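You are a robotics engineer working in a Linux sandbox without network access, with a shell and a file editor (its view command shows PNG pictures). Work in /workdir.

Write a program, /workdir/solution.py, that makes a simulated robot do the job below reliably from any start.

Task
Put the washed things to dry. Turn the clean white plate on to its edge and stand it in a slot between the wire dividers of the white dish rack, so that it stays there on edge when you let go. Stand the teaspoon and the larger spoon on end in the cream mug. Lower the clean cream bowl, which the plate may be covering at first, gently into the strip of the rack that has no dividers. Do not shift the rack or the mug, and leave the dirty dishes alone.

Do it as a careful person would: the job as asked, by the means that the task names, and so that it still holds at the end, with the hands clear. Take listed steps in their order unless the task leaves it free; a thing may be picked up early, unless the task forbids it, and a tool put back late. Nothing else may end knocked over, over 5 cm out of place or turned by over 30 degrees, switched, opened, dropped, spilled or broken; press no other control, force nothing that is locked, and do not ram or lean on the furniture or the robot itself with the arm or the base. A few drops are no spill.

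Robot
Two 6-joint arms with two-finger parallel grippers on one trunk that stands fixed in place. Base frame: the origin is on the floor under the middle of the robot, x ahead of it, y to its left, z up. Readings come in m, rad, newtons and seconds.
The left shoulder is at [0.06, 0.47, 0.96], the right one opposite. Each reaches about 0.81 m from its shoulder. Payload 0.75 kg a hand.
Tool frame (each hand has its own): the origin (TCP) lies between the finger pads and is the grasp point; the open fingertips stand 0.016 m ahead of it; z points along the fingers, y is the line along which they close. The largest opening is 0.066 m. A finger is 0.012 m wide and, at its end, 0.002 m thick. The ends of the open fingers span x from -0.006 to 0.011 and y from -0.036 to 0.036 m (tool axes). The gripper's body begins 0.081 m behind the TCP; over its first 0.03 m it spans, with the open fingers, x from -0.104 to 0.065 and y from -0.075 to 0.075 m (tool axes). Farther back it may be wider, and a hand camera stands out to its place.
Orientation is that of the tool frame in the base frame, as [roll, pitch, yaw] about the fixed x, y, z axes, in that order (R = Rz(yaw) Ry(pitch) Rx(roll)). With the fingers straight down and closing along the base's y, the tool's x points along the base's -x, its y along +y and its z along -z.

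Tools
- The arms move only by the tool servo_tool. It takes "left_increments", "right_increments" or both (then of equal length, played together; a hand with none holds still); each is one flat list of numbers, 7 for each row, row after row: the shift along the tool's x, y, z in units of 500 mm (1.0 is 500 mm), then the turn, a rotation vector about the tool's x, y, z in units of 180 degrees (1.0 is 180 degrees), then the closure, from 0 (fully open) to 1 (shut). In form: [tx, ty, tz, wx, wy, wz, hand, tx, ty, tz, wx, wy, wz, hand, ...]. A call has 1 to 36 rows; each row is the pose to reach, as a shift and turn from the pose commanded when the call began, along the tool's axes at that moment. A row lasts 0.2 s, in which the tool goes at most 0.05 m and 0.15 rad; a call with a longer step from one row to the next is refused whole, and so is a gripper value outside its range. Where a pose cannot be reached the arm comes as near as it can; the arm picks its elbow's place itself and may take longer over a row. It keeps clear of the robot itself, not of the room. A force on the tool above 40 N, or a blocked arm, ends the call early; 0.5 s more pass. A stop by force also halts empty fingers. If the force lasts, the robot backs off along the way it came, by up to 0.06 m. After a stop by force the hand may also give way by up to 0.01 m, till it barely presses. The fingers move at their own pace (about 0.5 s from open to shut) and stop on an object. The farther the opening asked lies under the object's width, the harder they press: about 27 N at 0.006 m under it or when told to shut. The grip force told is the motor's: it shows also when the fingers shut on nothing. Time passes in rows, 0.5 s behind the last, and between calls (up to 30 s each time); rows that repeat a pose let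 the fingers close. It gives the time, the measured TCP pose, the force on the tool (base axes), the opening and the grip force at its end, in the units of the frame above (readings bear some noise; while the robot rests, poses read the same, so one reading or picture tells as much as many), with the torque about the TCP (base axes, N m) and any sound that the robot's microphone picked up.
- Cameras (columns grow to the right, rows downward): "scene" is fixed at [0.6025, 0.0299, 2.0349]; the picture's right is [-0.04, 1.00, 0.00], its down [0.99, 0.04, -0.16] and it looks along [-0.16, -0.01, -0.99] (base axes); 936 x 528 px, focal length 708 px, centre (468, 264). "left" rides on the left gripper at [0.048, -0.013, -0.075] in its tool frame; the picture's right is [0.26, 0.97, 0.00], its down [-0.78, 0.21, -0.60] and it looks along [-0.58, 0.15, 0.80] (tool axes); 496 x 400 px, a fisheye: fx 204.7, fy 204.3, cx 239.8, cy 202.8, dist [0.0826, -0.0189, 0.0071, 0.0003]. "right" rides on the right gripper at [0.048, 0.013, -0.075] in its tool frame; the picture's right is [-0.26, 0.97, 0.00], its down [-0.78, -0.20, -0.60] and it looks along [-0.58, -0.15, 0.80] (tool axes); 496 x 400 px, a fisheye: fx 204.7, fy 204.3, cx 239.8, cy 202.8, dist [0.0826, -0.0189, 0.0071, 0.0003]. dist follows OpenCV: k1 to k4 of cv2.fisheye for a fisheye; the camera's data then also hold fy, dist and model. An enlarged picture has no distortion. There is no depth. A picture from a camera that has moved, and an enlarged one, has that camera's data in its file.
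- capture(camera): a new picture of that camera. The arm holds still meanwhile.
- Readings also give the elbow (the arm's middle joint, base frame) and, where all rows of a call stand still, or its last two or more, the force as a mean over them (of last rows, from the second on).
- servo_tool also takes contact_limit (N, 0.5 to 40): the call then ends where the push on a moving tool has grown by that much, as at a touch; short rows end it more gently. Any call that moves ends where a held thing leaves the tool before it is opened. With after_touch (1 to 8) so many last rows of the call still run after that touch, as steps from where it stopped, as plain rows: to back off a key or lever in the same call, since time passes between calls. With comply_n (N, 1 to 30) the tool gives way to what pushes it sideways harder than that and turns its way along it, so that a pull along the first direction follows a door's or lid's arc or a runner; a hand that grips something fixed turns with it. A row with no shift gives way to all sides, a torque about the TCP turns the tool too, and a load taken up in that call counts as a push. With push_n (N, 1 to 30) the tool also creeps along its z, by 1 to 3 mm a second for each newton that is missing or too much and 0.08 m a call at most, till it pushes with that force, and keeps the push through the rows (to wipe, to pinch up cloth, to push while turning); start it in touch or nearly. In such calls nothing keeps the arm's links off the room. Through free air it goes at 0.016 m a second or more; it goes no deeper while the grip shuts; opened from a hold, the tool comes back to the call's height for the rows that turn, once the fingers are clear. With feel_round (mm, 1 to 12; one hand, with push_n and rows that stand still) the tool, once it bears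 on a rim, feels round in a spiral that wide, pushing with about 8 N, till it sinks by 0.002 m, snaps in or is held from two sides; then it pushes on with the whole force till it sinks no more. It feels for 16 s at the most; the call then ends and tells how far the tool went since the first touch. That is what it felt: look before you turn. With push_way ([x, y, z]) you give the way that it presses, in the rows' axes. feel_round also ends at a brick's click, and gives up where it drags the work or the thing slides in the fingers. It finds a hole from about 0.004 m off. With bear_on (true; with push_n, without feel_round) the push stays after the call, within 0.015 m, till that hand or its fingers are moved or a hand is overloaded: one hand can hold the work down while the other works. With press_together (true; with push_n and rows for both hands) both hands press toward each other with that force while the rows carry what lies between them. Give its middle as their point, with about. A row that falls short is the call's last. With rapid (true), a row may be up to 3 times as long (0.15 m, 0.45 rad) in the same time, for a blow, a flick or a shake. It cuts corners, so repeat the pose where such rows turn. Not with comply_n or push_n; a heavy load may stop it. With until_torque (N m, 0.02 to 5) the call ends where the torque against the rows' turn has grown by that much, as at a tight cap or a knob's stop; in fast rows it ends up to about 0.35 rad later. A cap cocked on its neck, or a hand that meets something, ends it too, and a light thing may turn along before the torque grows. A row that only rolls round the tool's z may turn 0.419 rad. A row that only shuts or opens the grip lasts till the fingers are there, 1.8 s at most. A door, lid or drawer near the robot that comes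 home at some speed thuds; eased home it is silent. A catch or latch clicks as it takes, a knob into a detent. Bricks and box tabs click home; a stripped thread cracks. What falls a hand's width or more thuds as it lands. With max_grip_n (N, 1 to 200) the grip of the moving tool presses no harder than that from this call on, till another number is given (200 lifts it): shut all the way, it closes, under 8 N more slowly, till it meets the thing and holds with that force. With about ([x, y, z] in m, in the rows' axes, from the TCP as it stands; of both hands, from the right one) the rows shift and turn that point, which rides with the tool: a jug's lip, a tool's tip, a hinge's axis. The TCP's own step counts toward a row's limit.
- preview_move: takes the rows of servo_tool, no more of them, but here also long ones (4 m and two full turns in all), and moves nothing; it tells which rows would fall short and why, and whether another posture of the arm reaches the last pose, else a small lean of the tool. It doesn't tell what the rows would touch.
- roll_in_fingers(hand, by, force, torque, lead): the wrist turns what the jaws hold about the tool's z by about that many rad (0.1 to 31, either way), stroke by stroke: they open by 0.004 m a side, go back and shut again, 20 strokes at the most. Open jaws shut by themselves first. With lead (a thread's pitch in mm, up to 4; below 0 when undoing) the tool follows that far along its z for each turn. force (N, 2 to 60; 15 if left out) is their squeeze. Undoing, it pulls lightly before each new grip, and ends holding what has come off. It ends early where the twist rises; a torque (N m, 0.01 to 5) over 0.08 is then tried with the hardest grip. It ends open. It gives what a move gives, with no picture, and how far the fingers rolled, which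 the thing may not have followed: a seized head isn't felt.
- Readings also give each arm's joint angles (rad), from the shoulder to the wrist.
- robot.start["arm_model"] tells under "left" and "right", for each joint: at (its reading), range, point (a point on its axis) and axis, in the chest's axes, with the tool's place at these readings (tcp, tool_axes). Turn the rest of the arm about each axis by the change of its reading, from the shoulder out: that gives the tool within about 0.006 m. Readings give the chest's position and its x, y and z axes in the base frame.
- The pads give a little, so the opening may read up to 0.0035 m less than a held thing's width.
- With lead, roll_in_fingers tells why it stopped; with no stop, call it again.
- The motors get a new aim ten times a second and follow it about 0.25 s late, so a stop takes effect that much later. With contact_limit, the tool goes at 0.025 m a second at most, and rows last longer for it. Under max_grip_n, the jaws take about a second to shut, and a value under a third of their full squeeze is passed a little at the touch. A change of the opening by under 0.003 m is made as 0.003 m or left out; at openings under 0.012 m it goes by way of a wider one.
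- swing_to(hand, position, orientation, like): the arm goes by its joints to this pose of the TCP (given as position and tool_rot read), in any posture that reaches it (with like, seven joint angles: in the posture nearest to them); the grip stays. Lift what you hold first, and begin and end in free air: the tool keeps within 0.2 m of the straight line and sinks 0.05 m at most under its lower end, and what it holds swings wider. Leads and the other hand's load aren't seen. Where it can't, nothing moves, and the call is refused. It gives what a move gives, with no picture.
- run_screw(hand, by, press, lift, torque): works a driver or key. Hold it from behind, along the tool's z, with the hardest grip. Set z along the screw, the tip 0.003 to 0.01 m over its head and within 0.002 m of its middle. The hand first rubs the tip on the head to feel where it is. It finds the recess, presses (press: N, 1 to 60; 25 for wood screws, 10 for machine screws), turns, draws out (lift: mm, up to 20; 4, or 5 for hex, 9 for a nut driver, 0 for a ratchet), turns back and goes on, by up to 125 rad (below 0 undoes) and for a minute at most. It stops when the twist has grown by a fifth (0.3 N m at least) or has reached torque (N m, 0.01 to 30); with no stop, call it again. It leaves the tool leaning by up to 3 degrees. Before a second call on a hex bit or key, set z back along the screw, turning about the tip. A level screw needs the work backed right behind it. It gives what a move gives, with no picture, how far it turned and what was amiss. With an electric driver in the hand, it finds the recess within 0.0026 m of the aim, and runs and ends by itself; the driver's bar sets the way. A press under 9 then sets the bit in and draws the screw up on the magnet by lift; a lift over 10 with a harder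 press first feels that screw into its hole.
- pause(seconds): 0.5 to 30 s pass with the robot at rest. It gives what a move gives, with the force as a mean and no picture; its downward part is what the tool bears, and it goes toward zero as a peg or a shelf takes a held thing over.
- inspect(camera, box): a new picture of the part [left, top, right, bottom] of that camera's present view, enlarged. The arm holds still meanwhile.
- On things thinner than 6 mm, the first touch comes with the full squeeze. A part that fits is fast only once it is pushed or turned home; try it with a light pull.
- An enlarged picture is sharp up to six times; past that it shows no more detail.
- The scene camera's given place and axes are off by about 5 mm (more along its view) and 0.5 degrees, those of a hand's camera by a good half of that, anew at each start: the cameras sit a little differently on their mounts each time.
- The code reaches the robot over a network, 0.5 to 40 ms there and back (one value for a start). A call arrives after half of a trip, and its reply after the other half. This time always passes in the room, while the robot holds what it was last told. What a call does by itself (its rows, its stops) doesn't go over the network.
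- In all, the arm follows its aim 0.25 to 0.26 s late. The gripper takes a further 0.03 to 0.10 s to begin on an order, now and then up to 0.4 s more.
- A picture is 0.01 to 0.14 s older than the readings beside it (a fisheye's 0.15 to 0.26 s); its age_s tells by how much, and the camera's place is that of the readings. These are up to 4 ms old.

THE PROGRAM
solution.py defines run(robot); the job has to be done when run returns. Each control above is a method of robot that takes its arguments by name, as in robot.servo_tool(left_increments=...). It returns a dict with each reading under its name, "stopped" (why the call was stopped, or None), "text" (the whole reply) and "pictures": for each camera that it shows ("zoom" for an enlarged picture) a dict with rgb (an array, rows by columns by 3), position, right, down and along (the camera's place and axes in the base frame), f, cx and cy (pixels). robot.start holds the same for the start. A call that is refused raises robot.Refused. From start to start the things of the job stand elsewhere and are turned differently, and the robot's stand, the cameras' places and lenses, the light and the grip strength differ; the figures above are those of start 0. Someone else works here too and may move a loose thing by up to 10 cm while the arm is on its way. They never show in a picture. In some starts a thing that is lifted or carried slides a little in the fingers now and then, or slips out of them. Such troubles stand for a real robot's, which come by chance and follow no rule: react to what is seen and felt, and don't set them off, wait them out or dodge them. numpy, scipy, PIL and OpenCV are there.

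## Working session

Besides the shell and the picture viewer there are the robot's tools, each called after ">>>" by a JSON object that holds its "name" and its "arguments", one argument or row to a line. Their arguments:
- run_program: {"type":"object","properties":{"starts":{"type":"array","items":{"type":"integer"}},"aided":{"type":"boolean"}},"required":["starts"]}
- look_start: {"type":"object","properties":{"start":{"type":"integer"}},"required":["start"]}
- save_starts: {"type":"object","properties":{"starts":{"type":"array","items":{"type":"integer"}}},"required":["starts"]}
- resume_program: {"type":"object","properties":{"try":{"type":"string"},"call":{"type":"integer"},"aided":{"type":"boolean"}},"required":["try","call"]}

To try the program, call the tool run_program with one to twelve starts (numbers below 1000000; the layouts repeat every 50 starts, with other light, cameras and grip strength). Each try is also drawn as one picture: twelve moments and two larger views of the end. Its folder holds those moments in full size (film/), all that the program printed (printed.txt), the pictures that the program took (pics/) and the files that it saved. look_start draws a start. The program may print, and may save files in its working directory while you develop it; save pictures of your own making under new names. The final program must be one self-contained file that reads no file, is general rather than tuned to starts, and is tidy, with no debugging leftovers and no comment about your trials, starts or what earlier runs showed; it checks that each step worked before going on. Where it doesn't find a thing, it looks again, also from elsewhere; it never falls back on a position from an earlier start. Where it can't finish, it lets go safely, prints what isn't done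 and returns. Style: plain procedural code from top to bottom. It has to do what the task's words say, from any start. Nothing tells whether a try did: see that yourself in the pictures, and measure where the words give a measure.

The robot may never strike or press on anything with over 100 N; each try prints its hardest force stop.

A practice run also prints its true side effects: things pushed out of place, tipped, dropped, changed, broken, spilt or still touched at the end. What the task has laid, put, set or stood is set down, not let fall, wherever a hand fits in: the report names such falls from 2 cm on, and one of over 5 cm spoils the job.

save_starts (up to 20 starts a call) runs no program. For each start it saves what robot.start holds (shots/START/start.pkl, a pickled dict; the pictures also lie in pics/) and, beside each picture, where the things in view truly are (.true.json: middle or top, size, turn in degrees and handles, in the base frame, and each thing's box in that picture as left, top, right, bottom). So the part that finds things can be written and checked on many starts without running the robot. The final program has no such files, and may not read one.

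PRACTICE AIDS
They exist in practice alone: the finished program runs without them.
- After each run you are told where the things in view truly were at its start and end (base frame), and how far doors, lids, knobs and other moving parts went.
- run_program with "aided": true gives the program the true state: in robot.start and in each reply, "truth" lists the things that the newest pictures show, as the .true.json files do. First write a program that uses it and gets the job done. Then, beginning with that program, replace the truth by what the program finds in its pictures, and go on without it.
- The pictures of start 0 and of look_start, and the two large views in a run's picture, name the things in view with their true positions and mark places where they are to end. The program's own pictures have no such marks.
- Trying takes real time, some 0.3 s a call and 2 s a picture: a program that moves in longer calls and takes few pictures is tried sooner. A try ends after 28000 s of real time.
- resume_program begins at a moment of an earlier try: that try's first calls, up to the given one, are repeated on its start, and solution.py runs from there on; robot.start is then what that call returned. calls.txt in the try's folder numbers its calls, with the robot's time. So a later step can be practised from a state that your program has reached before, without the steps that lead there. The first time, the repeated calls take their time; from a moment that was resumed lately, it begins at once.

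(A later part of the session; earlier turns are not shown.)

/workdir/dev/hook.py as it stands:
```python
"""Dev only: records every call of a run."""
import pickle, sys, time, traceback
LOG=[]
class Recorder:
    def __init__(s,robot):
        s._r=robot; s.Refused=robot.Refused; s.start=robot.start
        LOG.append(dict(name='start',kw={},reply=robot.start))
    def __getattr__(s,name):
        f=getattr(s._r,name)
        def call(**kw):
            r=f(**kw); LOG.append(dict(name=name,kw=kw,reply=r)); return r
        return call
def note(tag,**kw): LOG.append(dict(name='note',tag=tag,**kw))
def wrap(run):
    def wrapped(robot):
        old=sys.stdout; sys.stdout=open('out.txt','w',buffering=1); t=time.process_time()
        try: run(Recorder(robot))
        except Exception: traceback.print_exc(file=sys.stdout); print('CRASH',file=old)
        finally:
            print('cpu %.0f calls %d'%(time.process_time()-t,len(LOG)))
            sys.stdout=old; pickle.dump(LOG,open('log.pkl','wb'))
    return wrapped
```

```bash
cd /workdir && cat src/0_shapes.py src/2_plan.py
```

```text
# ---------------------------------------------------------------------------------- the things
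# Frames: the rack's and the mug's lie on the counter under their middles, x toward the dividers or
# the handle. The plate's and the bowl's lie in the middle of the rim, z out of the hollow. A
# spoon's lies on the counter under its middle, x toward its bowl.

def strokes(corners, spacing):
    """A line through corners, cut into short strokes (count, 2, 3)."""
    corners = np.array(corners, float)
    run = np.r_[0, length(np.diff(corners, axis=0)).cumsum()]
    cuts = np.linspace(0, run[-1], int(run[-1] / spacing) + 2)
    points = np.stack([np.interp(cuts, run, column) for column in corners.T], -1)
    return np.stack([points[:-1], points[1:]], 1)


def ring(radius, z, count):
    angle = np.linspace(0, 2 * np.pi, count + 1)
    points = np.c_[radius * np.cos(angle), radius * np.sin(angle), np.full(count + 1, z)]
    return np.stack([points[:-1], points[1:]], 1)


def rack_wires():
    wires = []
    for a, b, z in ((.157, .207, .122), (.1553, .2052, .073), (.1518, .2017, .022)):
        for side in (-1, 1):
            wires += [strokes([(side * a, -.18, z), (side * a, .18, z)], .03),
                      strokes([(-.13, side * b, z), (.13, side * b, z)], .02)]
    wires += [strokes([(a, -.19, .0184), (a, .19, .0184)], .05) for a in (-.088, -.003, .099)]
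    for b in np.r_[-.175, -.145, DIVIDERS]:
        wires.append(strokes([(-.135, b, .0214), (.135, b, .0214)], .05))
        wires += [strokes([(side * .1506, b, .035), (side * .1566, b, .115)], .05) for side in (-1, 1)]
    for b in DIVIDERS:
        wires.append(strokes([(.015, b - .0045, .096), (.081, b - .0045, .096)], .025))
        wires += [strokes([(a, b - .0003, .03), (a, b - .0027, .075)], .05) for a in (-.003, .099)]
    return np.vstack(wires)


def spoon_outline(scale):
    """The edges of a spoon's handle and of its bowl."""
    along, height, half_width = SPOON_SHAPE.T * scale
    sides = [np.c_[along, side * half_width, height] for side in (1, -1)]
    neck = half_width[1:].argmin() + 1
    handle = np.vstack([sides[0][neck::-1], sides[1][:neck + 1]])
    bowl = np.vstack([sides[0][neck + 1:], sides[1][:neck:-1]])
    return [strokes(handle, 0.005 * scale), strokes(bowl, 0.004 * scale)]


def spoon_probes(scale):
    """Points left of, on and right of a spoon's handle, and inside, near and round its bowl's rim."""
    along, height, half_width = SPOON_SHAPE.T * scale
    places = np.linspace(along[1], along[6], 24)
    handle = [np.c_[places, share * np.interp(places, along, half_width) + gap, np.interp(places, along, height)]
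              for share, gap in ((-1, -0.005), (-0.5, 0), (0.5, 0), (1, 0.005))]
    bowl = [ring(1, 1, 24)[:, 0] * (scale * np.array([0.029 * share, 0.019 * share, 0.012]) + [gap, gap, 0])
            + [0.065 * scale, 0, 0] for share, gap in ((0.45, 0), (0.85, 0), (1, 0.004))]
    return np.array(handle + bowl)


DIVIDERS, DIVIDER_LEAN = -0.095 + 0.03 * np.arange(10), 3.2 * DEG
# Place along the large spoon, height over the counter and half width.
SPOON_SHAPE = np.array([(-94.5, 2, 2.5), (-90.5, 2, 5), (-80, 2.5, 5.4), (-55, 4, 5.4), (-30, 8, 4.4),
                        (0, 13, 3.1), (27, 16, 2.3), (35, 14, 3.5), (40, 14, 11), (50, 13, 17.3),
                        (60, 12.5, 19.3), (70, 12, 18.7), (80, 11.5, 15.8), (90, 11, 9.3),
                        (94.5, 11, 3.5)]) / 1000
SPOON_SCALE = {"teaspoon": 0.74, "spoon": 1.0}
OUTLINES = {"rack": [rack_wires()],
            "plate": [ring(0.0995, -0.001, 90)],
            "bowl": [ring(0.0748, -0.002, 72)],
            "mug": [np.vstack([ring(0.0394, 0.094, 40), ring(0.0356, 0.094, 40)])],
            "teaspoon": spoon_outline(SPOON_SCALE["teaspoon"]),
            "spoon": spoon_outline(SPOON_SCALE["spoon"])}
MUG_HANDLE = np.vstack([strokes([(.045, y, .083), (.055, y, .082), (.066, y, .072), (.071, y, .055),
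                                 (.066, y, .04)], 0.003) for y in (-0.007, 0.007)])
PROBES = {name: spoon_probes(scale) for name, scale in SPOON_SCALE.items()}


def filling(*rings):
    """Balls (x, y, z, radius) that stand for a round thing, from rings (radius, z, count, thickness)."""
    return np.vstack([np.c_[ring(r, z, count)[:, 0], np.full(count, size)] for r, z, count, size in rings])


BALLS = {"plate": filling((.096, -.003, 24, .004), (.06, -.015, 8, .005)),
         "bowl": filling((.071, -.004, 20, .004), (.058, -.03, 12, .007), (.03, -.06, 6, .006)),
         "mug": filling((.036, .002, 12, .004), (.036, .092, 12, .004)),
         "rack": np.array([(a, b, z, .003) for a in np.linspace(-.16, .16, 5) for b in np.linspace(-.21, .21, 5)
                           for z in (.015, .125)]),
         **{name: scale * np.insert(SPOON_SHAPE[[0, 3, 5, 7, 10, 13]], 1, 0, axis=1)
            for name, scale in SPOON_SCALE.items()}}


# ---------------------------------------------------------------------------------- planning

def solid(one, two):
    """Distance to the body that lies inside two surfaces which meet at right angles."""
    return np.hypot(excess(one), excess(two)) + np.minimum(np.maximum(one, two), 0)


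def distance_to(name, x, y, z):
    """Distance from points, given in a thing's own frame, to that thing."""
    if name == "rack":
        outline = solid(abs(x) - 0.135, abs(y) - 0.185) - 0.02
        dividers = solid(solid(abs(x - 0.048) - 0.053, abs(y - 0.04) - 0.137), z - 0.099)
        return np.minimum(solid(abs(outline) - 0.005, z - 0.125), dividers)
    if name == "mug":
        handle = solid(solid(abs(x - 0.058) - 0.02, abs(y) - 0.007), z - 0.088)
        return np.minimum(solid(abs(np.hypot(x, y) - 0.037) - 0.002, z - 0.095), handle)
    if name == "plate":
        return solid(np.hypot(x, y) - 0.1, abs(z + 0.01) - 0.01)
    if name == "bowl":
        return solid(np.hypot(x, y) - 0.075 - 0.3 * np.minimum(z, 0), abs(z + 0.034) - 0.034)
    along, height, half_width = SPOON_SHAPE.T * SPOON_SCALE[name]
    flat = solid(abs(x) - along[-1], abs(y) - np.interp(x, along, half_width))
    return solid(flat, abs(z - np.interp(x, along, height)) - 0.002)


def clearance(world, arm, points, skip):
    """Distance from points to the nearest thing, the other arm or the unexamined surroundings."""
    x, y, z = np.moveaxis(points, -1, 0)
    gap = solid(0.55 - x, COUNTER + 0.6 - z)
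    if "room" not in skip:
        gap = np.minimum(gap, solid(np.minimum(world.left_limit - y, world.middle[X] + 0.3 - x), z - COUNTER - 0.28))
    if "counter" not in skip:
        gap = np.minimum(gap, z - COUNTER)
    for name, pose in world.things.items():
        if name not in skip and name != arm.holds:
            local = carry(np.linalg.inv(pose), points)
            gap = np.minimum(gap, distance_to(name, *np.moveaxis(local, -1, 0)))
    for other in world.arms:
        column = np.hypot(x - other.shoulder[X], y - other.shoulder[Y]) - 0.05
        gap = np.minimum(gap, solid(column, z - other.shoulder[Z] - 0.03))
        if other is not arm:
            elbow = forward(other, solve(other, other.read))[0]
            for centre, radius in ((other.read @ shift(z=-0.11), 0.14), (elbow @ shift(z=0.22), 0.1),
                                   (elbow @ shift(z=0.05), 0.1)):
                gap = np.minimum(gap, length(points - centre[:3, 3]) - radius)
    return gap


def crowding(world, arm, tool, balls, margin, skip=()):
    """How far balls that ride on the tool come inside the margin round things. Near misses count more."""
    gap = (clearance(world, arm, carry(tool, balls[:, :3]), skip) - balls[:, 3]).min(-1)
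    return excess(margin - gap) + 3 * excess(margin / 3 - gap)


def strain(world, arm, joints):
    """How far joint angles pass their limits or bring the forearm near things, in about metres."""
    forearm = np.array([(0, 0, z, 0.045) for z in (0.1, 0.17, 0.24)])
    beyond = (excess(LOWEST - joints) + excess(joints - HIGHEST)).sum(-1)
    return 0.15 * beyond + crowding(world, arm, forward(arm, joints, arm.error)[0], forearm, 0.02)


def posture_cost(world, arm, poses):
    """The cost of going straight through tool poses (steps, candidates, 4, 4)."""
    joints = solve(arm, np.array(poses), arm.error)
    jumps = excess(abs(np.diff(joints, axis=0)) - 0.7).sum((0, -1))
    effort = abs(joints[0] - solve(arm, arm.aim)).sum(-1)
    stretch = excess(1 - joints[..., 2]).mean(0)  # A straight elbow turns friction into false force.
    return strain(world, arm, joints).max(0) + 0.02 * jumps + 0.0002 * effort + 0.01 * stretch


def outer_balls(arm):
    """The balls of the hand as it is, and of what it holds."""
    balls = hand_balls(max(arm.opening, arm.width))
    if not arm.holds:
        return balls
    load = BALLS[arm.holds]
    return np.vstack([balls, np.c_[carry(arm.grip, load[:, :3]), load[:, 3]]])


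def travel(world, arm, goal):
    """Goes through free air to a true pose, by a route in joint space that keeps clear."""
    ends = np.array([solve(arm, arm.aim), joints_for(arm, goal)])
    balls = outer_balls(arm)

    def route(bends, count):
        share = np.linspace(0, 1, count)[:, None]
        waves = np.sin(share * np.pi * [1, 2])
        return ends[0] + share * (ends[1] - ends[0]) + waves @ bends.T.reshape(-1, 2, 6)

    def hazards(bends, margin):
        joints = route(bends, 24)
        tool = forward(arm, joints, arm.error)[1]
        near = crowding(world, arm, tool, balls, margin)
        return near + strain(world, arm, joints) + load_strain(arm.holds, arm.grip, tool)

    def cost(bends):
        return (hazards(bends, 0.035) ** 2).mean(-1) ** 0.5 + 0.002 * length(bends.T)

    bends = np.zeros(12)
    for reach in (0.5, 1.2, None):
        standing = hazards(bends, 0.015)[0, [0, -1]].max()
        if hazards(bends, 0.015).max() <= standing + 0.003:
            break
        if reach is None:
            raise Trouble(f"the {arm.side} arm found no clear route")
        limit = reach * np.r_[np.ones(6), np.full(6, 0.5)]
        bends = search(cost, -limit, limit, tries=300, rounds=50)[0]
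    fine = route(bends, 400)[0]
    poses = forward(arm, fine)[1]
    pace = 0.7 if arm.holds else 1.0
    effort = np.maximum(length(np.diff(poses[:, :3, 3], axis=0)) / 0.04,
                        abs(np.diff(fine, axis=0)).sum(-1) / 0.14).cumsum() / pace
    marks = np.linspace(0, effort[-1], int(effort[-1]) + 2)[1:]
    follow(arm, poses[np.r_[np.searchsorted(effort, marks[:-1]) + 1, -1, -1]])


def load_strain(name, grip, tool):
    """A plate twists between the pads unless it hangs under them; a bowl is kept upright."""
    if name == "plate":
        lever = tool[..., Z, X] * grip[..., Z, 3] - tool[..., Z, Z] * grip[..., X, 3]
        return excess(abs(lever) - 0.028)
    if name == "bowl":
        return 0.2 * excess(np.cos(20 * DEG) - (tool @ grip)[..., Z, Z])
    return np.zeros(tool.shape[:-2])


def look_over(world, arm, target, distance=0.36, slant=(0.0, 0.0)):
    """Brings the hand's camera over a point, as near to the given slant as the arm can reach."""
    def pose(ahead, aside, back):
        facing = turn(X, aside) @ turn(Y, np.pi - ahead)
        return shift(*target) @ facing @ shift(-arm.mount[X, 3], 0, -arm.mount[Z, 3] - back)

    def cost(choice):
        ahead, aside, back = choice
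        tool = pose(*choice)
        wish = np.hypot(ahead - slant[0], aside - slant[1]) + 4 * abs(back - distance)
        near = crowding(world, arm, tool, outer_balls(arm), 0.05)
        return posture_cost(world, arm, [tool]) + near + 0.005 * wish

    travel(world, arm, pose(*search(cost, [-0.3, -1.25, 0.2], [1.1, 1.25, 0.75], 600, 30)[0]))
```

```bash
cd /workdir && cat src/3_see.py src/4_find.py
```

```text
# ---------------------------------------------------------------------------------- pictures

def make_view(picture, pose=None):
    """A picture with its camera's pose, which by default is the one that the robot tells."""
    if pose is None:
        pose = shift(*picture["position"])
        axes = np.array([picture["right"], picture["down"], picture["along"]]).T
        pose[:3, :3] = Rotation.from_matrix(axes).as_matrix()
    return SimpleNamespace(picture=picture, image=picture["rgb"].astype(np.float32), pose=pose, fields={})


def project(view, points):
    """Pixels, as column + 1j * row, of points in the camera's frame."""
    lens = view.picture
    x, y, z = np.moveaxis(points.astype(np.float32), -1, 0)
    if lens.get("model") == "fisheye":
        radius = np.hypot(x, y) + 1e-9
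        angle = np.arctan2(radius, z)
        scale = angle / radius * np.polyval(np.r_[lens["dist"][::-1], 1].astype(np.float32), angle * angle)
    else:
        scale = 1 / np.maximum(z, 1e-3)
    pixels = lens["f"] * x * scale + lens["cx"] - 0.5
    return (pixels + 1j * (lens.get("fy", lens["f"]) * y * scale + lens["cy"] - 0.5)).astype(np.complex64)


def pixels_of(view, points):
    return project(view, carry(np.linalg.inv(view.pose), points))


def sample(image, pixels):
    return cv2.remap(image, pixels.real.copy(), pixels.imag.copy(), cv2.INTER_LINEAR)


def line_field(image, blur, wires):
    """Where edges, or bright wires, run: their direction at double angle, and what isn't dark."""
    smooth = cv2.GaussianBlur(image, (0, 0), blur)
    if wires:
        xx, yy, xy = (cv2.Sobel(smooth[..., 2], -1, *order) for order in ((2, 0), (0, 2), (1, 1)))
        lines = xx - yy + 2j * xy
        lines *= np.clip(-(xx + yy) / (abs(lines) + 1e-6) + 0.5, 0, 1)
    else:
        lines = -((cv2.Sobel(smooth, -1, 1, 0) + 1j * cv2.Sobel(smooth, -1, 0, 1)) ** 2).sum(-1)
        lines /= np.sqrt(abs(lines)) + 1e-6
    grey = image.mean(-1)
    lit = cv2.dilate(np.uint8(grey > 0.4 * np.percentile(grey, 90)), np.ones((7, 7))) > 0
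    lines *= lit / (abs(lines) + 2 * np.median(abs(lines[lit])) + 1e-6) if lit.any() else 0
    return np.dstack([lines.real, lines.imag, lit]).astype(np.float32)


def agreement(view, outline, poses, blur=1.0):
    """How well an outline at each of these poses lies on the picture's lines, from 0 to 1."""
    kind = blur, outline is OUTLINES["rack"][0]
    if kind not in view.fields:
        view.fields[kind] = line_field(view.image, *kind)
    to_camera = (np.linalg.inv(view.pose) @ poses).reshape(-1, 4, 4).astype(np.float32)
    ends = project(view, carry(to_camera, outline.reshape(-1, 3).astype(np.float32)))
    found = sample(view.fields[kind], (ends[:, ::2] + ends[:, 1::2]) / 2)
    way = (ends[:, 1::2] - ends[:, ::2]) ** 2
    match = (found[..., 0] * way.real + found[..., 1] * way.imag) / (abs(way) + 0.1)
    return match.sum(-1) / np.maximum(found[..., 2].sum(-1), 0.6 * len(outline))


def likeness(views, parts, blur, poses):
    """Agreement over several pictures, in which an outline's worst part counts most."""
    scores = np.mean([[agreement(view, part, poses, blur) for part in parts] for view in views], 0)
    return (scores.mean(0) + scores.min(0)) / 2


def mark_bare_counter(world, view):
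    """Notes for each pixel how much it looks like bare counter. Rack and mug count as not bare."""
    grey = cv2.GaussianBlur(view.image, (0, 0), 0.6).mean(-1)
    usual = np.log(np.median(grey[grey >= 0.4 * np.percentile(grey, 90)]) + 12)
    local = np.log(cv2.medianBlur(np.uint8(grey), 61) + np.float32(12))
    odd = abs(np.log(grey + 12) - np.where(abs(local - usual) < 0.3, local, usual))
    view.bare = excess(1 - 2 * odd).astype(np.float32)
    for name in {"rack", "mug"} & set(world.things):
        points = carry(np.linalg.inv(view.pose) @ world.things[name], BALLS[name][:, :3])
        pixels = project(view, points[points[:, Z] > 0.02])
        if len(pixels):
            hull = cv2.convexHull(np.int32(np.clip(np.c_[pixels.real, pixels.imag], -1e4, 1e4)))
            cv2.fillConvexPoly(view.bare, hull, 0)
    view.roomy = cv2.blur(view.bare, (15, 15))


def spoon_likeness(view, name, poses):
    """How well a spoon lying at each of these poses explains the edges and the gap in the counter."""
    pixels = pixels_of(view, carry(poses.reshape(-1, 4, 4), PROBES[name].reshape(-1, 3)))
    bare = sample(view.bare, pixels).reshape(-1, 7, 24)
    thirds = bare[:, :4].reshape(-1, 4, 3, 8)
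    handle = thirds[:, ::3].mean(-1).min(1) - thirds[:, 1:3].min(1).mean(-1)
    bowl = np.sort(bare[:, 6])[:, 12:].mean(-1) - bare[:, 4:6].mean(-1).max(1)
    contrast = np.c_[handle, bowl, bowl]
    return (contrast.mean(1) + contrast.min(1)) / 4 + likeness([view], OUTLINES[name], 1.0, poses) / 2


def fit(score, poses_for, spread, tries=600, rounds=40):
    """The best scoring pose of those that parameters within the spread give, and its score."""
    spread = np.array(spread)

    def cost(choice):
        return 0.03 * ((choice.T / spread) ** 2).mean(-1) - score(poses_for(choice))

    pose = poses_for(search(cost, -spread, spread, tries, rounds)[0])
    return pose, score(pose)[0]


def scan(view, name, height, middle, reach):
    """The likeliest level poses of a thing within reach of a point, along x and along y."""
    step = 0.004 if name == "rack" else 0.003
    count, border = int(2 * reach / step), int(length(np.vstack(OUTLINES[name])[..., :2]).max() / step) + 4
    offsets = step * np.arange(-border, count + border) - reach
    xs, ys = np.meshgrid(middle[X] + offsets, middle[Y] + offsets, indexing="ij")

    @cache
    def layer(z):
        pixels = pixels_of(view, np.dstack([xs, ys, np.full_like(xs, height + z)]))
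        if name in SPOON_SCALE:
            return sample(cv2.GaussianBlur(view.bare, (0, 0), 1), pixels)
        field = line_field(sample(cv2.GaussianBlur(view.image, (0, 0), 0.8), pixels), 0.8, name == "rack")
        return field[..., 0] + 1j * field[..., 1]

    def mean_at(points, weights):
        cells = np.round(points[:, :2] / step).astype(int) + border
        return sum((layer(round(z / 0.006) * 0.006)[i:i + count, j:j + count] * weight).real
                   for (i, j), z, weight in zip(cells, points[:, Z], weights)) / len(points)

    def score_at(yaw):
        if name in SPOON_SCALE:
            bare = [mean_at(row[::2], np.ones(12, np.float32)) for row in carry(turn(Z, yaw), PROBES[name])]
            handle = np.minimum(bare[0], bare[3]) - (bare[1] + bare[2]) / 2
            bowl = 0.3 + 0.6 * bare[6] - (bare[4] + bare[5]) / 2
            return (handle + bowl) / 2 + np.minimum(handle, bowl)
        outline = OUTLINES[name][0]
        level = carry(turn(Z, yaw), outline[abs(outline[:, 1, Z] - outline[:, 0, Z]) < 0.003][::2])
        way = level[:, 1] - level[:, 0]
        return mean_at(level.mean(1), np.exp(-2j * np.arctan2(way[:, X], way[:, Y])).astype(np.complex64))

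    yaws = np.arange(0, 360, {"rack": 2, "teaspoon": 4, "spoon": 3}.get(name, 360)) * DEG
    scores = np.array([score_at(yaw) for yaw in yaws])
    best = scores.max(0)
    peaks = np.argwhere((best == cv2.dilate(best, np.ones((5, 5)))) & (best > 0))
    peaks = peaks[np.argsort(-best[tuple(peaks.T)])[:8 if name in SPOON_SCALE else 4]]
    return [shift(*middle[:2] + step * peak - reach, height) @ turn(Z, yaws[scores[:, peak[0], peak[1]].argmax()])
            for peak in peaks]


# ---------------------------------------------------------------------------------- finding

# The heights at which a thing's frame is looked for, and the score from which it counts as seen.
HEIGHTS = {"plate": (COUNTER + 0.082, COUNTER + 0.02), "bowl": (COUNTER + 0.068,)}
SEEN = {"plate": 0.55, "bowl": 0.48, "mug": 0.45, "teaspoon": 0.34, "spoon": 0.37}
# Where a hand's camera looks at its side of the counter: ahead, outward and its two slants.
STATIONS = [(-0.1, 0.35, 0.25, 0), (-0.06, 0.35, 0.4, 0.45), (0.02, 0.35, 0.25, 0), (-0.06, 0.33, 0.4, -0.4),
            (-0.1, 0.5, 0.3, 0), (0.04, 0.48, 0.25, 0.2), (0.02, 0.28, 0.15, -0.2)]


def calibrate_mount(arm, picture):
    """Where the hand's camera sits on the tool, from the outline of the open fingertips."""
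    flip = [1, -arm.outward, 1]
    near = [(.012, .042, -.002), (.0086, .033, .016), (-.0018, .033, .016), (-.0024, .0325, -.009)]
    far = [(.012, -.0419, -.0045), (.0083, -.033, .016), (-.0019, -.033, .016), (-.0066, -.0337, -.002)]
    tips = np.vstack([strokes(pair, 0.002) for tip in (near, far) for pair in zip(tip, tip[1:])]) * flip
    view = make_view(picture)
    view.image = 40 * np.log(view.image + 10)
    view.pose = np.linalg.inv(arm.read) @ view.pose
    view.pose[:3, 3] = np.array([0.0482, 0.0128, -0.0747]) * flip
    offset, _ = fit(partial(likeness, [view], [tips], 0.8), lambda step: shift(*step), [0.008, 0.008, 0.012], 6000)
    return np.linalg.inv(offset) @ view.pose


def enlarge(robot, camera, pose, points):
    """An enlarged view of what lies between these points, from a camera whose pose may be given."""
    whole = make_view(robot.start["pictures"][camera], pose)
    pixels = pixels_of(whole, points)
    size = np.array(whole.image.shape[1::-1])
    low = np.clip([pixels.real.min(), pixels.imag.min()], 0, size - 60)
    high = np.clip([pixels.real.max(), pixels.imag.max()], low + 60, size)
    reply = robot.inspect(camera=camera, box=[int(edge) for edge in (*low, *high)])
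    return make_view(reply["pictures"]["zoom"], pose)


def snapshot(arm):
    return make_view(arm.robot.capture(camera=arm.side)["pictures"][arm.side], true_pose(arm) @ arm.mount)


def close_up(arm, centre, radius):
    """A view through the hand's camera, enlarged round a point."""
    points = centre + radius * np.vstack([np.eye(3), -np.eye(3)])
    return enlarge(arm.robot, arm.side, true_pose(arm) @ arm.mount, points)


def find_rack(world):
    """Looks for the rack with the scene camera, first between the arms and then all round."""
    for reach in (0.3, 0.45):
        corners = np.array([(0.45 + x, y, z) for x in (-reach, reach) for y in (-0.1 - reach, 0.1 + reach)
                            for z in (COUNTER, COUNTER + 0.13)])
        view = enlarge(world.robot, "scene", None, corners)
        pose, score = max((fit(partial(likeness, [view], OUTLINES["rack"], 2), lambda step: nudge(guess, step.T),
                               [0.03] * 3 + [0.12, 0.12, 0.08], 4000, 100)
                           for guess in scan(view, "rack", COUNTER, corners.mean(0), reach)),
                          key=lambda found: found[1])
        if score > 0.3:
            if length(pose[Z, :2]) < 2.3 * DEG:
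                pose = shift(*pose[:2, 3], COUNTER) @ turn(Z, np.arctan2(pose[Y, X], pose[X, X]))
            world.things["rack"] = pose
            return
        for arm in world.arms:
            stand_by(world, arm)
    raise Trouble("the rack is not to be seen")


def stand_by(world, arm):
    """Takes a hand up and out of the way, to its own side."""
    look_over(world, arm, world.middle + [-0.04, 0.42 * arm.outward, 0], 0.4, (0.25, 0))


def glance(world, arm, reach=0.018, swing=0.045):
    """The hand camera's whole view. If that shows the rack, the arm's readings are corrected by it."""
    view, hand, rack = snapshot(arm), true_pose(arm), world.things["rack"]
    seen, score = fit(partial(likeness, [view], OUTLINES["rack"], 1.5),
                      lambda step: hand @ np.linalg.inv(nudge(hand, step.T)) @ rack,
                      [reach] * 3 + [swing] * 3, 12000, 100)
    view.shows_rack = score > 0.4
    if view.shows_rack:
        learn_error(arm, rack @ np.linalg.inv(seen) @ hand)
        view.pose = true_pose(arm) @ arm.mount
    return view


def orient(world, arm):
    """Finds the error of an arm's readings from a view of the whole rack."""
    for ahead, outward in ((-0.05, 0.08), (-0.08, 0.14), (-0.02, 0.11)):
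        look_over(world, arm, world.things["rack"][:3, 3] + [ahead, outward * arm.outward, 0.03], 0.4, (0.25, 0))
        if glance(world, arm, 0.028, 0.12).shows_rack:
            return stand_by(world, arm)
    raise Trouble(f"the {arm.side} camera does not show the rack")


def refine(score, name, guess, reach):
    """The best scoring pose near a guess, at the same tilt, and its score."""
    spread = [reach, reach, 0.005 if name in HEIGHTS else 1e-4, 8 * reach if name in SPOON_SCALE else 1e-4]
    return fit(score, lambda step: shift(*step[:3]) @ guess @ turn(Z, step[3]), spread, int(5e6 * reach ** 2), 25)


def locate_dish(views, name, guess):
    """The pose near a guess, at whatever tilt, on which several views agree best, and its score."""
    return fit(partial(likeness, views, OUTLINES[name], 3),
               lambda step: shift(*step[:3]) @ guess @ turn(X, step[3]) @ turn(Y, step[4]),
               [0.03, 0.03, 0.025, 0.45, 0.45], 20000, 100)


def recognise(world, views, name, middle, unsure):
    """The pose of a thing on which two of the views agree best, or None. It mustn't lie in sure things."""
    def is_free(pose):
        return crowding(world, world.arms[0], pose, BALLS[name], -0.001, ("counter", "room", *unsure)) == 0

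    for view in views:
        mark_bare_counter(world, view)
    scores = [partial(spoon_likeness, view, name) if name in SPOON_SCALE else
              partial(likeness, [view], OUTLINES[name], 1.2) for view in views]
    guesses = [refine(score, name, guess, 0.008) for view, score in zip(views, scores)
               for height in HEIGHTS.get(name, [COUNTER]) for guess in scan(view, name, height, middle, 0.3)]
    guesses.sort(key=lambda guess: -guess[1])
    best, least = None, SEEN[name]
    for pose, value in guesses:
        if value > least and is_free(pose):
            fits = [refine(score, name, pose, 0.008) for score in scores]
            value = np.sort([value for _, value in fits])[-2:].mean()
            if value > least:
                best, least, best_fits = pose, value, fits
    if best is None and name in HEIGHTS:
        askew = [locate_dish(views, name, pose) for pose, _ in guesses[:6]]
        return max((found for found in askew if found[1] > 0.35 and is_free(found[0])),
                   key=lambda found: found[1], default=[None])[0]
    if best is not None and name == "mug":
        spins = turn(Z, np.arange(0, 360, 3) * DEG)
        votes = sum(value * agreement(view, MUG_HANDLE, pose @ spins) for view, (pose, value) in zip(views, best_fits))
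        return best @ spins[votes.argmax()]
    return best


def find(world, arm, name):
    """Looks for a thing, and for its neighbours, from ever more places."""
    names = ("plate", "bowl") if name in HEIGHTS else ("mug", "spoon", "teaspoon")
    names = [other for other in names if other == name or other not in (*world.placed, arm.holds)]
    views = world.survey = []
    for ahead, outward, *slant in STATIONS:
        target = world.middle + [ahead, outward * arm.outward, 0.01]
        look_over(world, arm, target, 0.4, (slant[0], -arm.outward * slant[1]))
        glance(world, arm)
        views.append(close_up(arm, target + [0.04, 0, 0], 0.21))
        if len(views) in (3, 5, 7):
            unsure = {*names, *world.placed}
            for other in names:
                pose = recognise(world, views, other, world.middle + [0, 0.4 * arm.outward, 0], unsure)
                if pose is not None:
                    world.things[other] = pose
                    unsure.remove(other)
            if name not in unsure and "mug" not in unsure:
                if name in HEIGHTS:
                    world.left_limit = world.things[name][Y, 3] + 0.19
                return
    raise Trouble(f"the {name if name in unsure else 'mug'} is not to be seen")


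def sight(world, view, name, reach):
    """Tells if a view from nearby shows a thing within reach of where it was, and notes where exactly."""
    pose, score = refine(partial(likeness, [view], OUTLINES[name], 1.0), name, world.things[name], reach)
    if score > 0.75 * SEEN[name]:
        world.things[name] = pose
    return score > 0.75 * SEEN[name]


def measure_grip(arm, helper):
    """Finds how the held thing has slid or twisted between the pads.

    The helper's camera sees it before and after a short lift; the difference hides the background.
    """
    name, start = arm.holds, true_pose(arm)
    centre = (start @ arm.grip)[:3, 3] + [0, 0, 0.01]
    views = [close_up(helper, centre, 0.14)]
    slide(arm, shift(z=0.03) @ start)
    views.append(close_up(helper, centre, 0.14))
    hand = true_pose(arm)
    views[0].image = views[1].image = views[1].image - views[0].image + 128
    views[0].pose = hand @ np.linalg.inv(start) @ views[0].pose
    if name != "plate":
        views.append(close_up(arm, (hand @ arm.grip)[:3, 3], 0.1))
    spread = {"plate": [1e-4, 1e-4, 0.012, 1e-3, 0.8, 1e-3], "bowl": [0.01, 0.002, 0.012, 0.25, 0.5, 0.05]}
    seen, score = fit(partial(likeness, views, OUTLINES[name], 3 if name == "plate" else 1.5),
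                      lambda step: hand @ nudge(np.eye(4), step.T) @ arm.grip,
                      spread.get(name, [0.02, 0.003, 0.01, 0.05, 0.7, 0.08]), 12000, 80)
    if score > 0.22:
        arm.grip = np.linalg.inv(hand) @ seen
```

```bash
cd /workdir && cat dev/diag.py dev/sum.py dev/insert.py dev/calls.py; ls runs | tail -8
```

```text
# ---- dev wrapper
import sys; sys.path.insert(0,'/workdir/dev')
import hook, logs
np.set_printoptions(suppress=True,linewidth=200)
W=[]; NM={'plate':'side plate','bowl':'cereal bowl'}
def _chain(n=3):
    f=sys._getframe(2); out=[]
    while f and len(out)<n:
        k=f.f_code.co_name
        if k not in('g','attempt','<listcomp>','<genexpr>','<lambda>') and k[0]!='_': out.append(k)
        f=f.f_back
    return '<'.join(out)
def _wrap(name,after=None,before=None):
    f=globals()[name]
    def g(*a,**k):
        b=before(*a) if before else None; r=f(*a,**k)
        if after: after(r,b,*a)
        return r
    globals()[name]=g
def _t(): return '%d'%(len(hook.LOG))
def _pic(arm):
    hook.note(_chain(4).split('<',0)[0],read=arm.read,hand=true_pose(arm),error=arm.error.copy(),mount=arm.mount,holds=arm.holds,grip=arm.grip,things=dict(W[0].things)); return hook.LOG[-1]
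def _truth(name):
    for e in hook.LOG[::-1][:12]:
        t=logs.named(e.get('reply',{}).get('truth')).get(NM.get(name,name))
        if t: return t
def _fix():
    for e in hook.LOG[::-1]:
        s=logs.named(e.get('reply',{}).get('truth')).get('strip')
        if s:
            r=W[0].things['rack']; return shift(*s['top'][:2],.9)@turn(Z,(s['yaw']+90)*DEG)@shift(.083)@np.linalg.inv(shift(*r[:2,3],.9)@turn(Z,np.arctan2(r[1,0],r[0,0])))
def _err(name,P):
    t=_truth(name); F=_fix()
    if not t or F is None or 'centre' not in t: return ''
    c=(F@P@{'plate':shift(z=-.01),'bowl':shift(z=-.034),'spoon':shift(z=.009),'teaspoon':shift(z=.007),'mug':shift(.019,0,.0475)}[name])[:3,3]
    return 'err %s'%((c-t['centre'])*1000).round().astype(int)
SC=[0]
_wrap('fit',lambda r,b,*a:SC.__setitem__(0,r[1]))
_wrap('find_rack',lambda r,b,w:print(_t(),'rack %.2f'%SC[0],w.things['rack'][:3,3].round(3),(w.things['rack'][2,:2]/DEG).round(1)),lambda w:W.append(w))
def _g(r,b,w,arm,*a):
    b['hand0']=b['hand']; b['hand']=true_pose(arm); d=difference(b['hand'],b['hand0']); b['score']=SC[0]
    print(_t(),'  glance',arm.side[0],b['tag'].split('<')[0],'%.2f'%SC[0],*(['%.0fmm %.1fdeg'%(length(d[:3])*1000,length(d[3:])/DEG)] if r.shows_rack else []))
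_wrap('glance',_g,lambda w,arm,*a:_pic(arm))
_snapshot=snapshot
def snapshot(arm):
    if _chain(1)!='glance': _pic(arm)
    return _snapshot(arm)
_wrap('close_up',None,lambda arm,*a:_pic(arm))
_refine=refine; RF=[]
def refine(v,n,g,r):
    o=_refine(v,n,g,r); RF.append(o); return o
def _rec(P,b,w,views,name,mid,uns):
    near=lambda p:P is not None and length(difference(p,P)[:2])<.02 and (name not in SPOON_SCALE or abs(difference(p,P)[5])<.3)
    print(_t(),' recognise',name,len(views),'best %.2f other %.2f'%(max([s for p,s in RF if near(p)]+[0]),max([s for p,s in RF if not near(p)]+[0])),*([P[:3,3].round(3),'tilt %.0f'%(np.arccos(min(1,P[2,2]))/DEG),_err(name,P)] if P is not None else ['NONE']),*(['askew %.2f'%max(LD)] if LD else []))
LD=[]; _wrap('locate_dish',lambda r,*a:LD.append(r[1]))
_wrap('recognise',_rec,lambda *a:(RF.clear(),LD.clear()))
_wrap('sight',lambda r,b,w,v,n,_:print(_t(),' sight',n,'%.2f'%RF[-1][1],r,(difference(w.things[n],b)[:3]*1000).round(),'%.0fdeg'%(length(difference(w.things[n],b)[3:])/DEG),_err(n,w.things[n])),lambda w,v,n,_:w.things[n])
_wrap('choose',lambda r,b,cost,*rg:print(_t(),'choose %.3f'%r[1],r[0].round(2)))
def _m(r,b,arm,v):
    d=difference(arm.grip@np.linalg.inv(b),np.eye(4)); print(_t(),' grip',arm.holds,'%.2f'%SC[0],(d[:3]*1000).round(),(d[3:]/DEG).round(),_err(arm.holds,true_pose(arm)@arm.grip))
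_wrap('measure_grip',_m,lambda arm,v:arm.grip)
_wrap('shortfall',lambda r,b,*a:print(_t(),' short',_chain(1),(r*1000).round(),'w',a[0].width))
def _p(r,b,w,arm,n):
    t=_truth(n) or {}; print(_t(),'IN PLACE' if r else 'NOT IN PLACE',n,'%.2f'%SC[0],_err(n,w.things[n]),'true',t.get('centre'),t.get('tilt'))
_wrap('is_in_place',_p)
_take=take_reading
def take_reading(arm,reply):
    _take(arm,reply)
    if arm.holds and hook.LOG[-1]['name']=='servo_tool': hook.LOG[-1]['held']=(arm.holds,true_pose(arm),arm.grip,_chain(5))
_main=run
def _run(robot):
    try: _main(robot)
    finally: hook.note('fix',fix=_fix())
run=hook.wrap(_run)
"""sum.py run [starts] [-k keywords]: short digest of out.txt"""
import sys,glob,re
n=int(sys.argv[1]); a=[x for x in sys.argv[2:] if x[0].isdigit()]; kw=[x for x in sys.argv[2:] if not x[0].isdigit()] or ['Trouble','PLACE','Not put','Error','File']
for d in sorted(glob.glob(f'/workdir/runs/{n:03d}_start*'),key=lambda d:int(d.split('start')[-1])):
    s=d.split('start')[-1]
    if a and s not in a: continue
    print('==',s); last=''; t=''
    for l in open(d+'/out.txt'):
        l=re.sub(r' +',' ',l.strip()).replace('[ ','[')
        if l[:1].isdigit(): t=l.split()[0]
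        if any(k in l for k in kw) or kw==['all'] and 'glance' not in l: print((l if l[:1].isdigit() else '~'+t+' '+l)[:135])
"""insert.py run name [starts]: true and believed pose of the held thing in the rack's frame during put"""
import sys; sys.path.insert(0,'/workdir/dev')
from show import *
NM={'plate':'side plate','bowl':'cereal bowl'}; n=sys.argv[2]
for s in (starts(int(sys.argv[1])) if len(sys.argv)<4 else eval(sys.argv[3])):
    L=load(int(sys.argv[1]),s); rack=None; tr=None
    for i,e in enumerate(L):
        if 'things' in e: rack=e['things']['rack']
        T=named(e.get('reply',{}).get('truth'))
        if 'strip' in T: tr=shift(*T['strip']['top'][:2],.9)@turn(Z,(T['strip']['yaw']+90)*DEG)@shift(.083); ry=T['strip']['yaw']
        if 'held' in e and e['held'][0]==n and ('<put<' in '<'+e['held'][3]+'<' or 'settle' in e['held'][3]):
            t=T.get(NM[n])
            if not t: continue
            P=np.linalg.inv(rack)@e['held'][1]@e['held'][2]@shift(z={'plate':-.01,'bowl':-.034}[n]); c=carry(np.linalg.inv(tr),np.array([t['centre']]))[0]
            print(s,i,'true',(c*1000).round().astype(int),t['tilt'],(t['yaw']-ry)%180-90,'bel',(P[:3,3]*1000).round().astype(int),'%.0f %.0f'%(np.degrees(np.arccos(P[2,2])),np.degrees(np.arctan2(P[1,2],P[0,2]))%180-90),'F',np.round(e['reply']['left_wrist_force']).astype(int))
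"""calls.py run start from to: the servo calls in that range of log entries"""
import sys; sys.path.insert(0,'/workdir/dev')
from logs import *
L=load(int(sys.argv[1]),int(sys.argv[2]))
for i in range(int(sys.argv[3]),int(sys.argv[4])+1):
    e=L[i]
    if e['name']!='servo_tool': continue
    k=list(e['kw'])[0]; s=k.split('_')[0]; rows=np.array(e['kw'][k]).reshape(-1,7); r=e['reply']
    print(i,s[0],'n',len(rows),'d',(rows[-1,:3]*500).round().astype(int),(rows[-1,3:6]*180).round().astype(int),'g%.2f'%rows[-1,6],'pos',(np.array(r[s+'_position'])*1000).round().astype(int),'F',np.array(r[s+'_wrist_force']).round().astype(int),'w%.4f'%r[s+'_gripper_width'],'bend%.2f'%r[s+'_joint angles'][3],(r['stopped'] or '')[:70])
018_start1
018_start22
018_start4
018_start9
019_start1
019_start11
019_start22
019_start9
```

```bash
cd /workdir && python3 dev/sum.py 19; echo; python3 dev/sum.py 19 1 all | tail -50
```

```text
== 1
106 IN PLACE plate 0.35 err [1 -1 -2] true [0.349, -0.071, 1.024] 90
292 IN PLACE teaspoon 0.49 err [4 -19 -11] true [0.483, -0.279, 0.97] 67
397 IN PLACE spoon 0.53 err [3 -55 11] true [0.476, -0.274, 0.983] 55
~463 Trouble: the rack was not seen in its place
~475 Trouble: the rack was not seen in its place
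~487 Trouble: the rack was not seen in its place
~499 Trouble: the rack was not seen in its place
~511 Trouble: the rack was not seen in its place
~539 Trouble: the rack was not seen in its place
~539 Not put to dry: bowl
== 9
111 IN PLACE plate 0.47 err [1 5 -2] true [0.527, 0.147, 1.02] 81
293 IN PLACE teaspoon 0.59 err [2 1 -1] true [0.623, -0.371, 0.971] 68
411 IN PLACE spoon 0.70 err [-4 9 -4] true [0.639, -0.396, 0.982] 54
536 IN PLACE bowl 0.59 err [0 1 1] true [0.414, 0.001, 0.967] 18
== 11
~37 Trouble: the plate is not where it was
142 IN PLACE plate 0.44 err [-2 -1 5] true [0.474, 0.074, 1.014] 84
~169 Trouble: the right arm stopped in row 1 (right hand): the force on the tool passed its limit at 43 N (the readings are from after 
~218 Trouble: the right arm stopped in row 1 (right hand): the force on the tool passed its limit at 44 N (the readings are from after 
~264 Trouble: the right arm stopped in row 1 (right hand): the force on the tool passed its limit at 40 N (the readings are from after 
~311 Trouble: the right arm stopped in row 1 (right hand): the force on the tool passed its limit at 40 N (the readings are from after 
455 IN PLACE teaspoon 0.48 err [-26 -37 -8] true [0.513, -0.32, 0.972] 69
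566 IN PLACE spoon 0.53 err [3 -10 -2] true [0.486, -0.323, 0.985] 61
~619 Trouble: the rack was not seen in its place
~636 Trouble: the rack was not seen in its place
~652 Trouble: the rack was not seen in its place
~668 Trouble: the rack was not seen in its place
~685 Trouble: the rack was not seen in its place
~701 Trouble: the rack was not seen in its place
~701 Trouble: the left arm stopped in row 1 (left hand): the force on the tool passed its limit at 40 N (the readings are from after th
~701 Trouble: the left arm stopped in row 1 (left hand): the force on the tool passed its limit at 40 N (the readings are from after th
~701 Not put to dry: bowl
== 22
107 IN PLACE plate 0.38 err [1 6 -2] true [0.438, 0.167, 1.021] 81
~134 Trouble: the right arm stopped in row 1 (right hand): the force on the tool passed its limit at 40 N (the readings are from after 
383 IN PLACE teaspoon 0.54 err [-24 -31 -5] true [0.497, -0.348, 0.972] 71
488 IN PLACE spoon 0.50 err [8 -8 -5] true [0.507, -0.348, 0.988] 62
612 IN PLACE bowl 0.57 err [-1 4 0] true [0.334, -0.03, 0.967] 19

158 short pick [-0. -2. -0.] w 0.0219
194 choose 0.001 [-0.03 0. 0.16 -0. -0.38 0.18 1.41 -0.01 0. -0.46]
197 sight teaspoon 0.52 True [2. -8. 0.] 2deg err [3 -5 0]
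201 sight teaspoon 0.54 True [-0. 2. 0.] 1deg err [3 -3 0]
221 short pick [0. -1. -2.] w 0.0228
228 sight mug 0.58 True [-2. -9. 0.] 0deg err [3 0 1]
228 choose 0.001 [0.18 1.47 -0. 0. -0.05]
244 grip teaspoon 0.44 [-5. 1. 6.] [3. -2. 0.] err [-1 4 -8]
279 short put [1. -0. -1.] w 0.0068
292 IN PLACE teaspoon 0.49 err [4 -19 -11] true [0.483, -0.279, 0.97] 67
294 choose 0.002 [-0.02 0.02 0.18 0. -0.69 0.25 2.68 0.87 0. -0.08]
298 sight spoon 0.46 True [-13. -2. -0.] 1deg err [-9 -1 0]
298 choose 0.000 [-0.04 0.02 0.14 0. -0.85 0.41 0.13 -0.09 0. 0.92]
301 sight spoon 0.45 True [-5. 1. 0.] 1deg err [-14 0 0]
305 sight spoon 0.48 True [5. 0. 0.] 0deg err [-9 0 0]
327 short pick [-1. 0. -7.] w 0.0252
335 sight mug 0.45 True [4. 0. 0.] 0deg err [7 0 1]
335 choose 0.001 [0.42 1.76 0.32 0. -1. ]
350 grip spoon 0.43 [-8. 1. 8.] [3. 0. -3.] err [-1 -1 -11]
384 short put [1. 1. -1.] w 0.0095
397 IN PLACE spoon 0.53 err [3 -55 11] true [0.476, -0.274, 0.983] 55
416 recognise bowl 3 best 0.65 other 0.23 [0.455 0.374 0.97 ] tilt 0 err [0 2 2]
416 choose 0.001 [0.87 0.3 -0.03 0. -0.33 -0.1 1.98 0. 0. -0.8 ]
419 sight bowl 0.48 True [3. 1. -4.] 0deg err [3 2 -2]
423 sight bowl 0.46 True [5. 3. -3.] 0deg err [8 5 -5]
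433 short pick [0. 0. -0.] w 0.0298
436 choose 0.001 [-0.11 1.97 0. 0. 0.43]
451 grip bowl 0.41 [-2. -2. -7.] [2. 3. 0.] err [2 -1 1]
453 choose 0.002 [-0.08 1.82 0. 0. -0.91]
463 rack 0.46 [0.395 -0.012 0.9 ] [0. 0.]
~463 Trouble: the rack was not seen in its place
464 choose 0.003 [-0.08 1.82 0. 0. -0.71]
475 rack 0.48 [0.396 -0.011 0.9 ] [0. 0.]
~475 Trouble: the rack was not seen in its place
476 choose 0.003 [-0.08 1.82 0. 0. -0.53]
487 rack 0.48 [0.395 -0.011 0.9 ] [0. 0.]
~487 Trouble: the rack was not seen in its place
488 choose 0.003 [-0.09 1.82 0. 0. 0.22]
499 rack 0.47 [0.396 -0.012 0.9 ] [0. 0.]
~499 Trouble: the rack was not seen in its place
500 choose 0.003 [-0.08 1.82 0. 0. -0.49]
511 rack 0.46 [0.396 -0.012 0.9 ] [0. 0.]
~511 Trouble: the rack was not seen in its place
512 choose 0.003 [-0.08 1.82 0. 0. 0.55]
526 grip bowl 0.41 [9. 1. 7.] [4. 1. -2.] err [6 10 -11]
527 choose 0.001 [-0.11 2.09 0. 0. -0.12]
539 rack 0.44 [0.395 -0.012 0.9 ] [0. 0.]
~539 Trouble: the rack was not seen in its place
~539 Not put to dry: bowl
~539 cpu 119 calls 570
```

```bash
cd /workdir && cat dev/show.py; grep -n "glance" runs/019_start1/out.txt | tail -22;  grep -n "glance" runs/019_start11/out.txt | tail -14
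```

```text
"""show.py run start i1,i2,.. | tag [-raw]: the logged pictures with believed outlines (held thing: as believed next)"""
import sys; sys.path.insert(0,'/workdir/dev')
from t_hand import *
def views(L):
    for p in pictures(L):
        n=p['note']
        if p['cam']=='scene' or 'mount' not in n: continue
        p['view']=make_view(p['pic'],n['hand']@n['mount']); yield p
if __name__=='__main__':
    ims=[];lab=[]; W=640
    for s in sys.argv[2].split(','):
      L=load(int(sys.argv[1]),int(s)); sel=sys.argv[3].split(',')
      for p in views(L):
        if not any((t==str(p['i'])) if t.isdigit() else t in p['tag'] for t in sel): continue
        n=p['note']; v=p['view']; k=W/max(v.image.shape[:2]); im=cv2.resize(v.picture['rgb'][:,:,::-1].copy(),None,fx=k,fy=k,interpolation=cv2.INTER_CUBIC); th=dict(n['things'])
        nx=next((e for e in L[p['i']:] if e['name']=='note' and 'things' in e and not e['tag'].startswith(p['tag'][:8])),n); th=dict(nx['things']) if '-next' in sys.argv else th
        h=[e for e in L[:p['i']] if 'held' in e][-1:]; g=next((e for e in L[p['i']:] if 'held' in e),None)
        if h and g and 'line_up' in p['tag']:
            o=[e for e in L[:p['i']] if e['name']=='note' and e.get('holds')][-1]; th[g['held'][0]]=o['hand']@g['held'][2]
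        if '-raw' not in sys.argv:
          for nm,pose in th.items():
            if nm!='rack' or '-rack' in sys.argv: draw(v,OUTLINES[nm],pose,im,k)
        ims.append(im); lab.append('%s #%d %s %s'%(s,p['i'],p['cam'][0],p['tag'].split('<')[0]))
    ims=ims[:9]; mont(ims,'/workdir/view/a.png',min(3,len(ims)) if len(ims)!=4 else 2,1 if len(ims)<5 else .75,lab)
64:391   glance l watch 0.47 2mm 0.2deg
65:393   glance r is_in_place 0.39
67:402   glance l find 0.58 6mm 1.2deg
68:408   glance l find 0.48 8mm 0.4deg
69:414   glance l find 0.54 4mm 1.2deg
72:419   glance l pick 0.24
77:442   glance r watch 0.59 6mm 0.3deg
78:444   glance l line_up 0.43 6mm 1.6deg
81:457   glance r watch 0.50 4mm 0.3deg
82:459   glance l line_up 0.39
86:469   glance r watch 0.51 4mm 0.4deg
87:471   glance l line_up 0.39
91:481   glance r watch 0.49 3mm 0.6deg
92:483   glance l line_up 0.39
96:493   glance r watch 0.51 4mm 0.6deg
97:495   glance l line_up 0.40
101:505   glance r watch 0.49 2mm 0.2deg
102:507   glance l line_up 0.40
106:517   glance r watch 0.50 0mm 0.4deg
107:519   glance l line_up 0.41 3mm 0.2deg
110:532   glance r watch 0.58 4mm 0.2deg
111:534   glance l line_up 0.37
119:581   glance l find 0.52 3mm 0.6deg
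122:587   glance l pick 0.06
127:611   glance r watch 0.41 10mm 0.6deg
128:613   glance l line_up 0.32
132:628   glance r watch 0.41 2mm 0.4deg
133:630   glance l line_up 0.35
137:644   glance r watch 0.41 2mm 0.1deg
138:646   glance l line_up 0.32
142:660   glance r watch 0.42 2mm 0.1deg
143:662   glance l line_up 0.33
147:677   glance r watch 0.41 3mm 0.3deg
148:679   glance l line_up 0.30
152:693   glance r watch 0.41 1mm 0.2deg
153:695   glance l line_up 0.31
```

```bash
cd /workdir && python3 dev/show.py 19 1 460,458 -rack && cp view/a.png view/b.png && python3 dev/show.py 19 11 612,614 -rack
```

```text
(no output)
```

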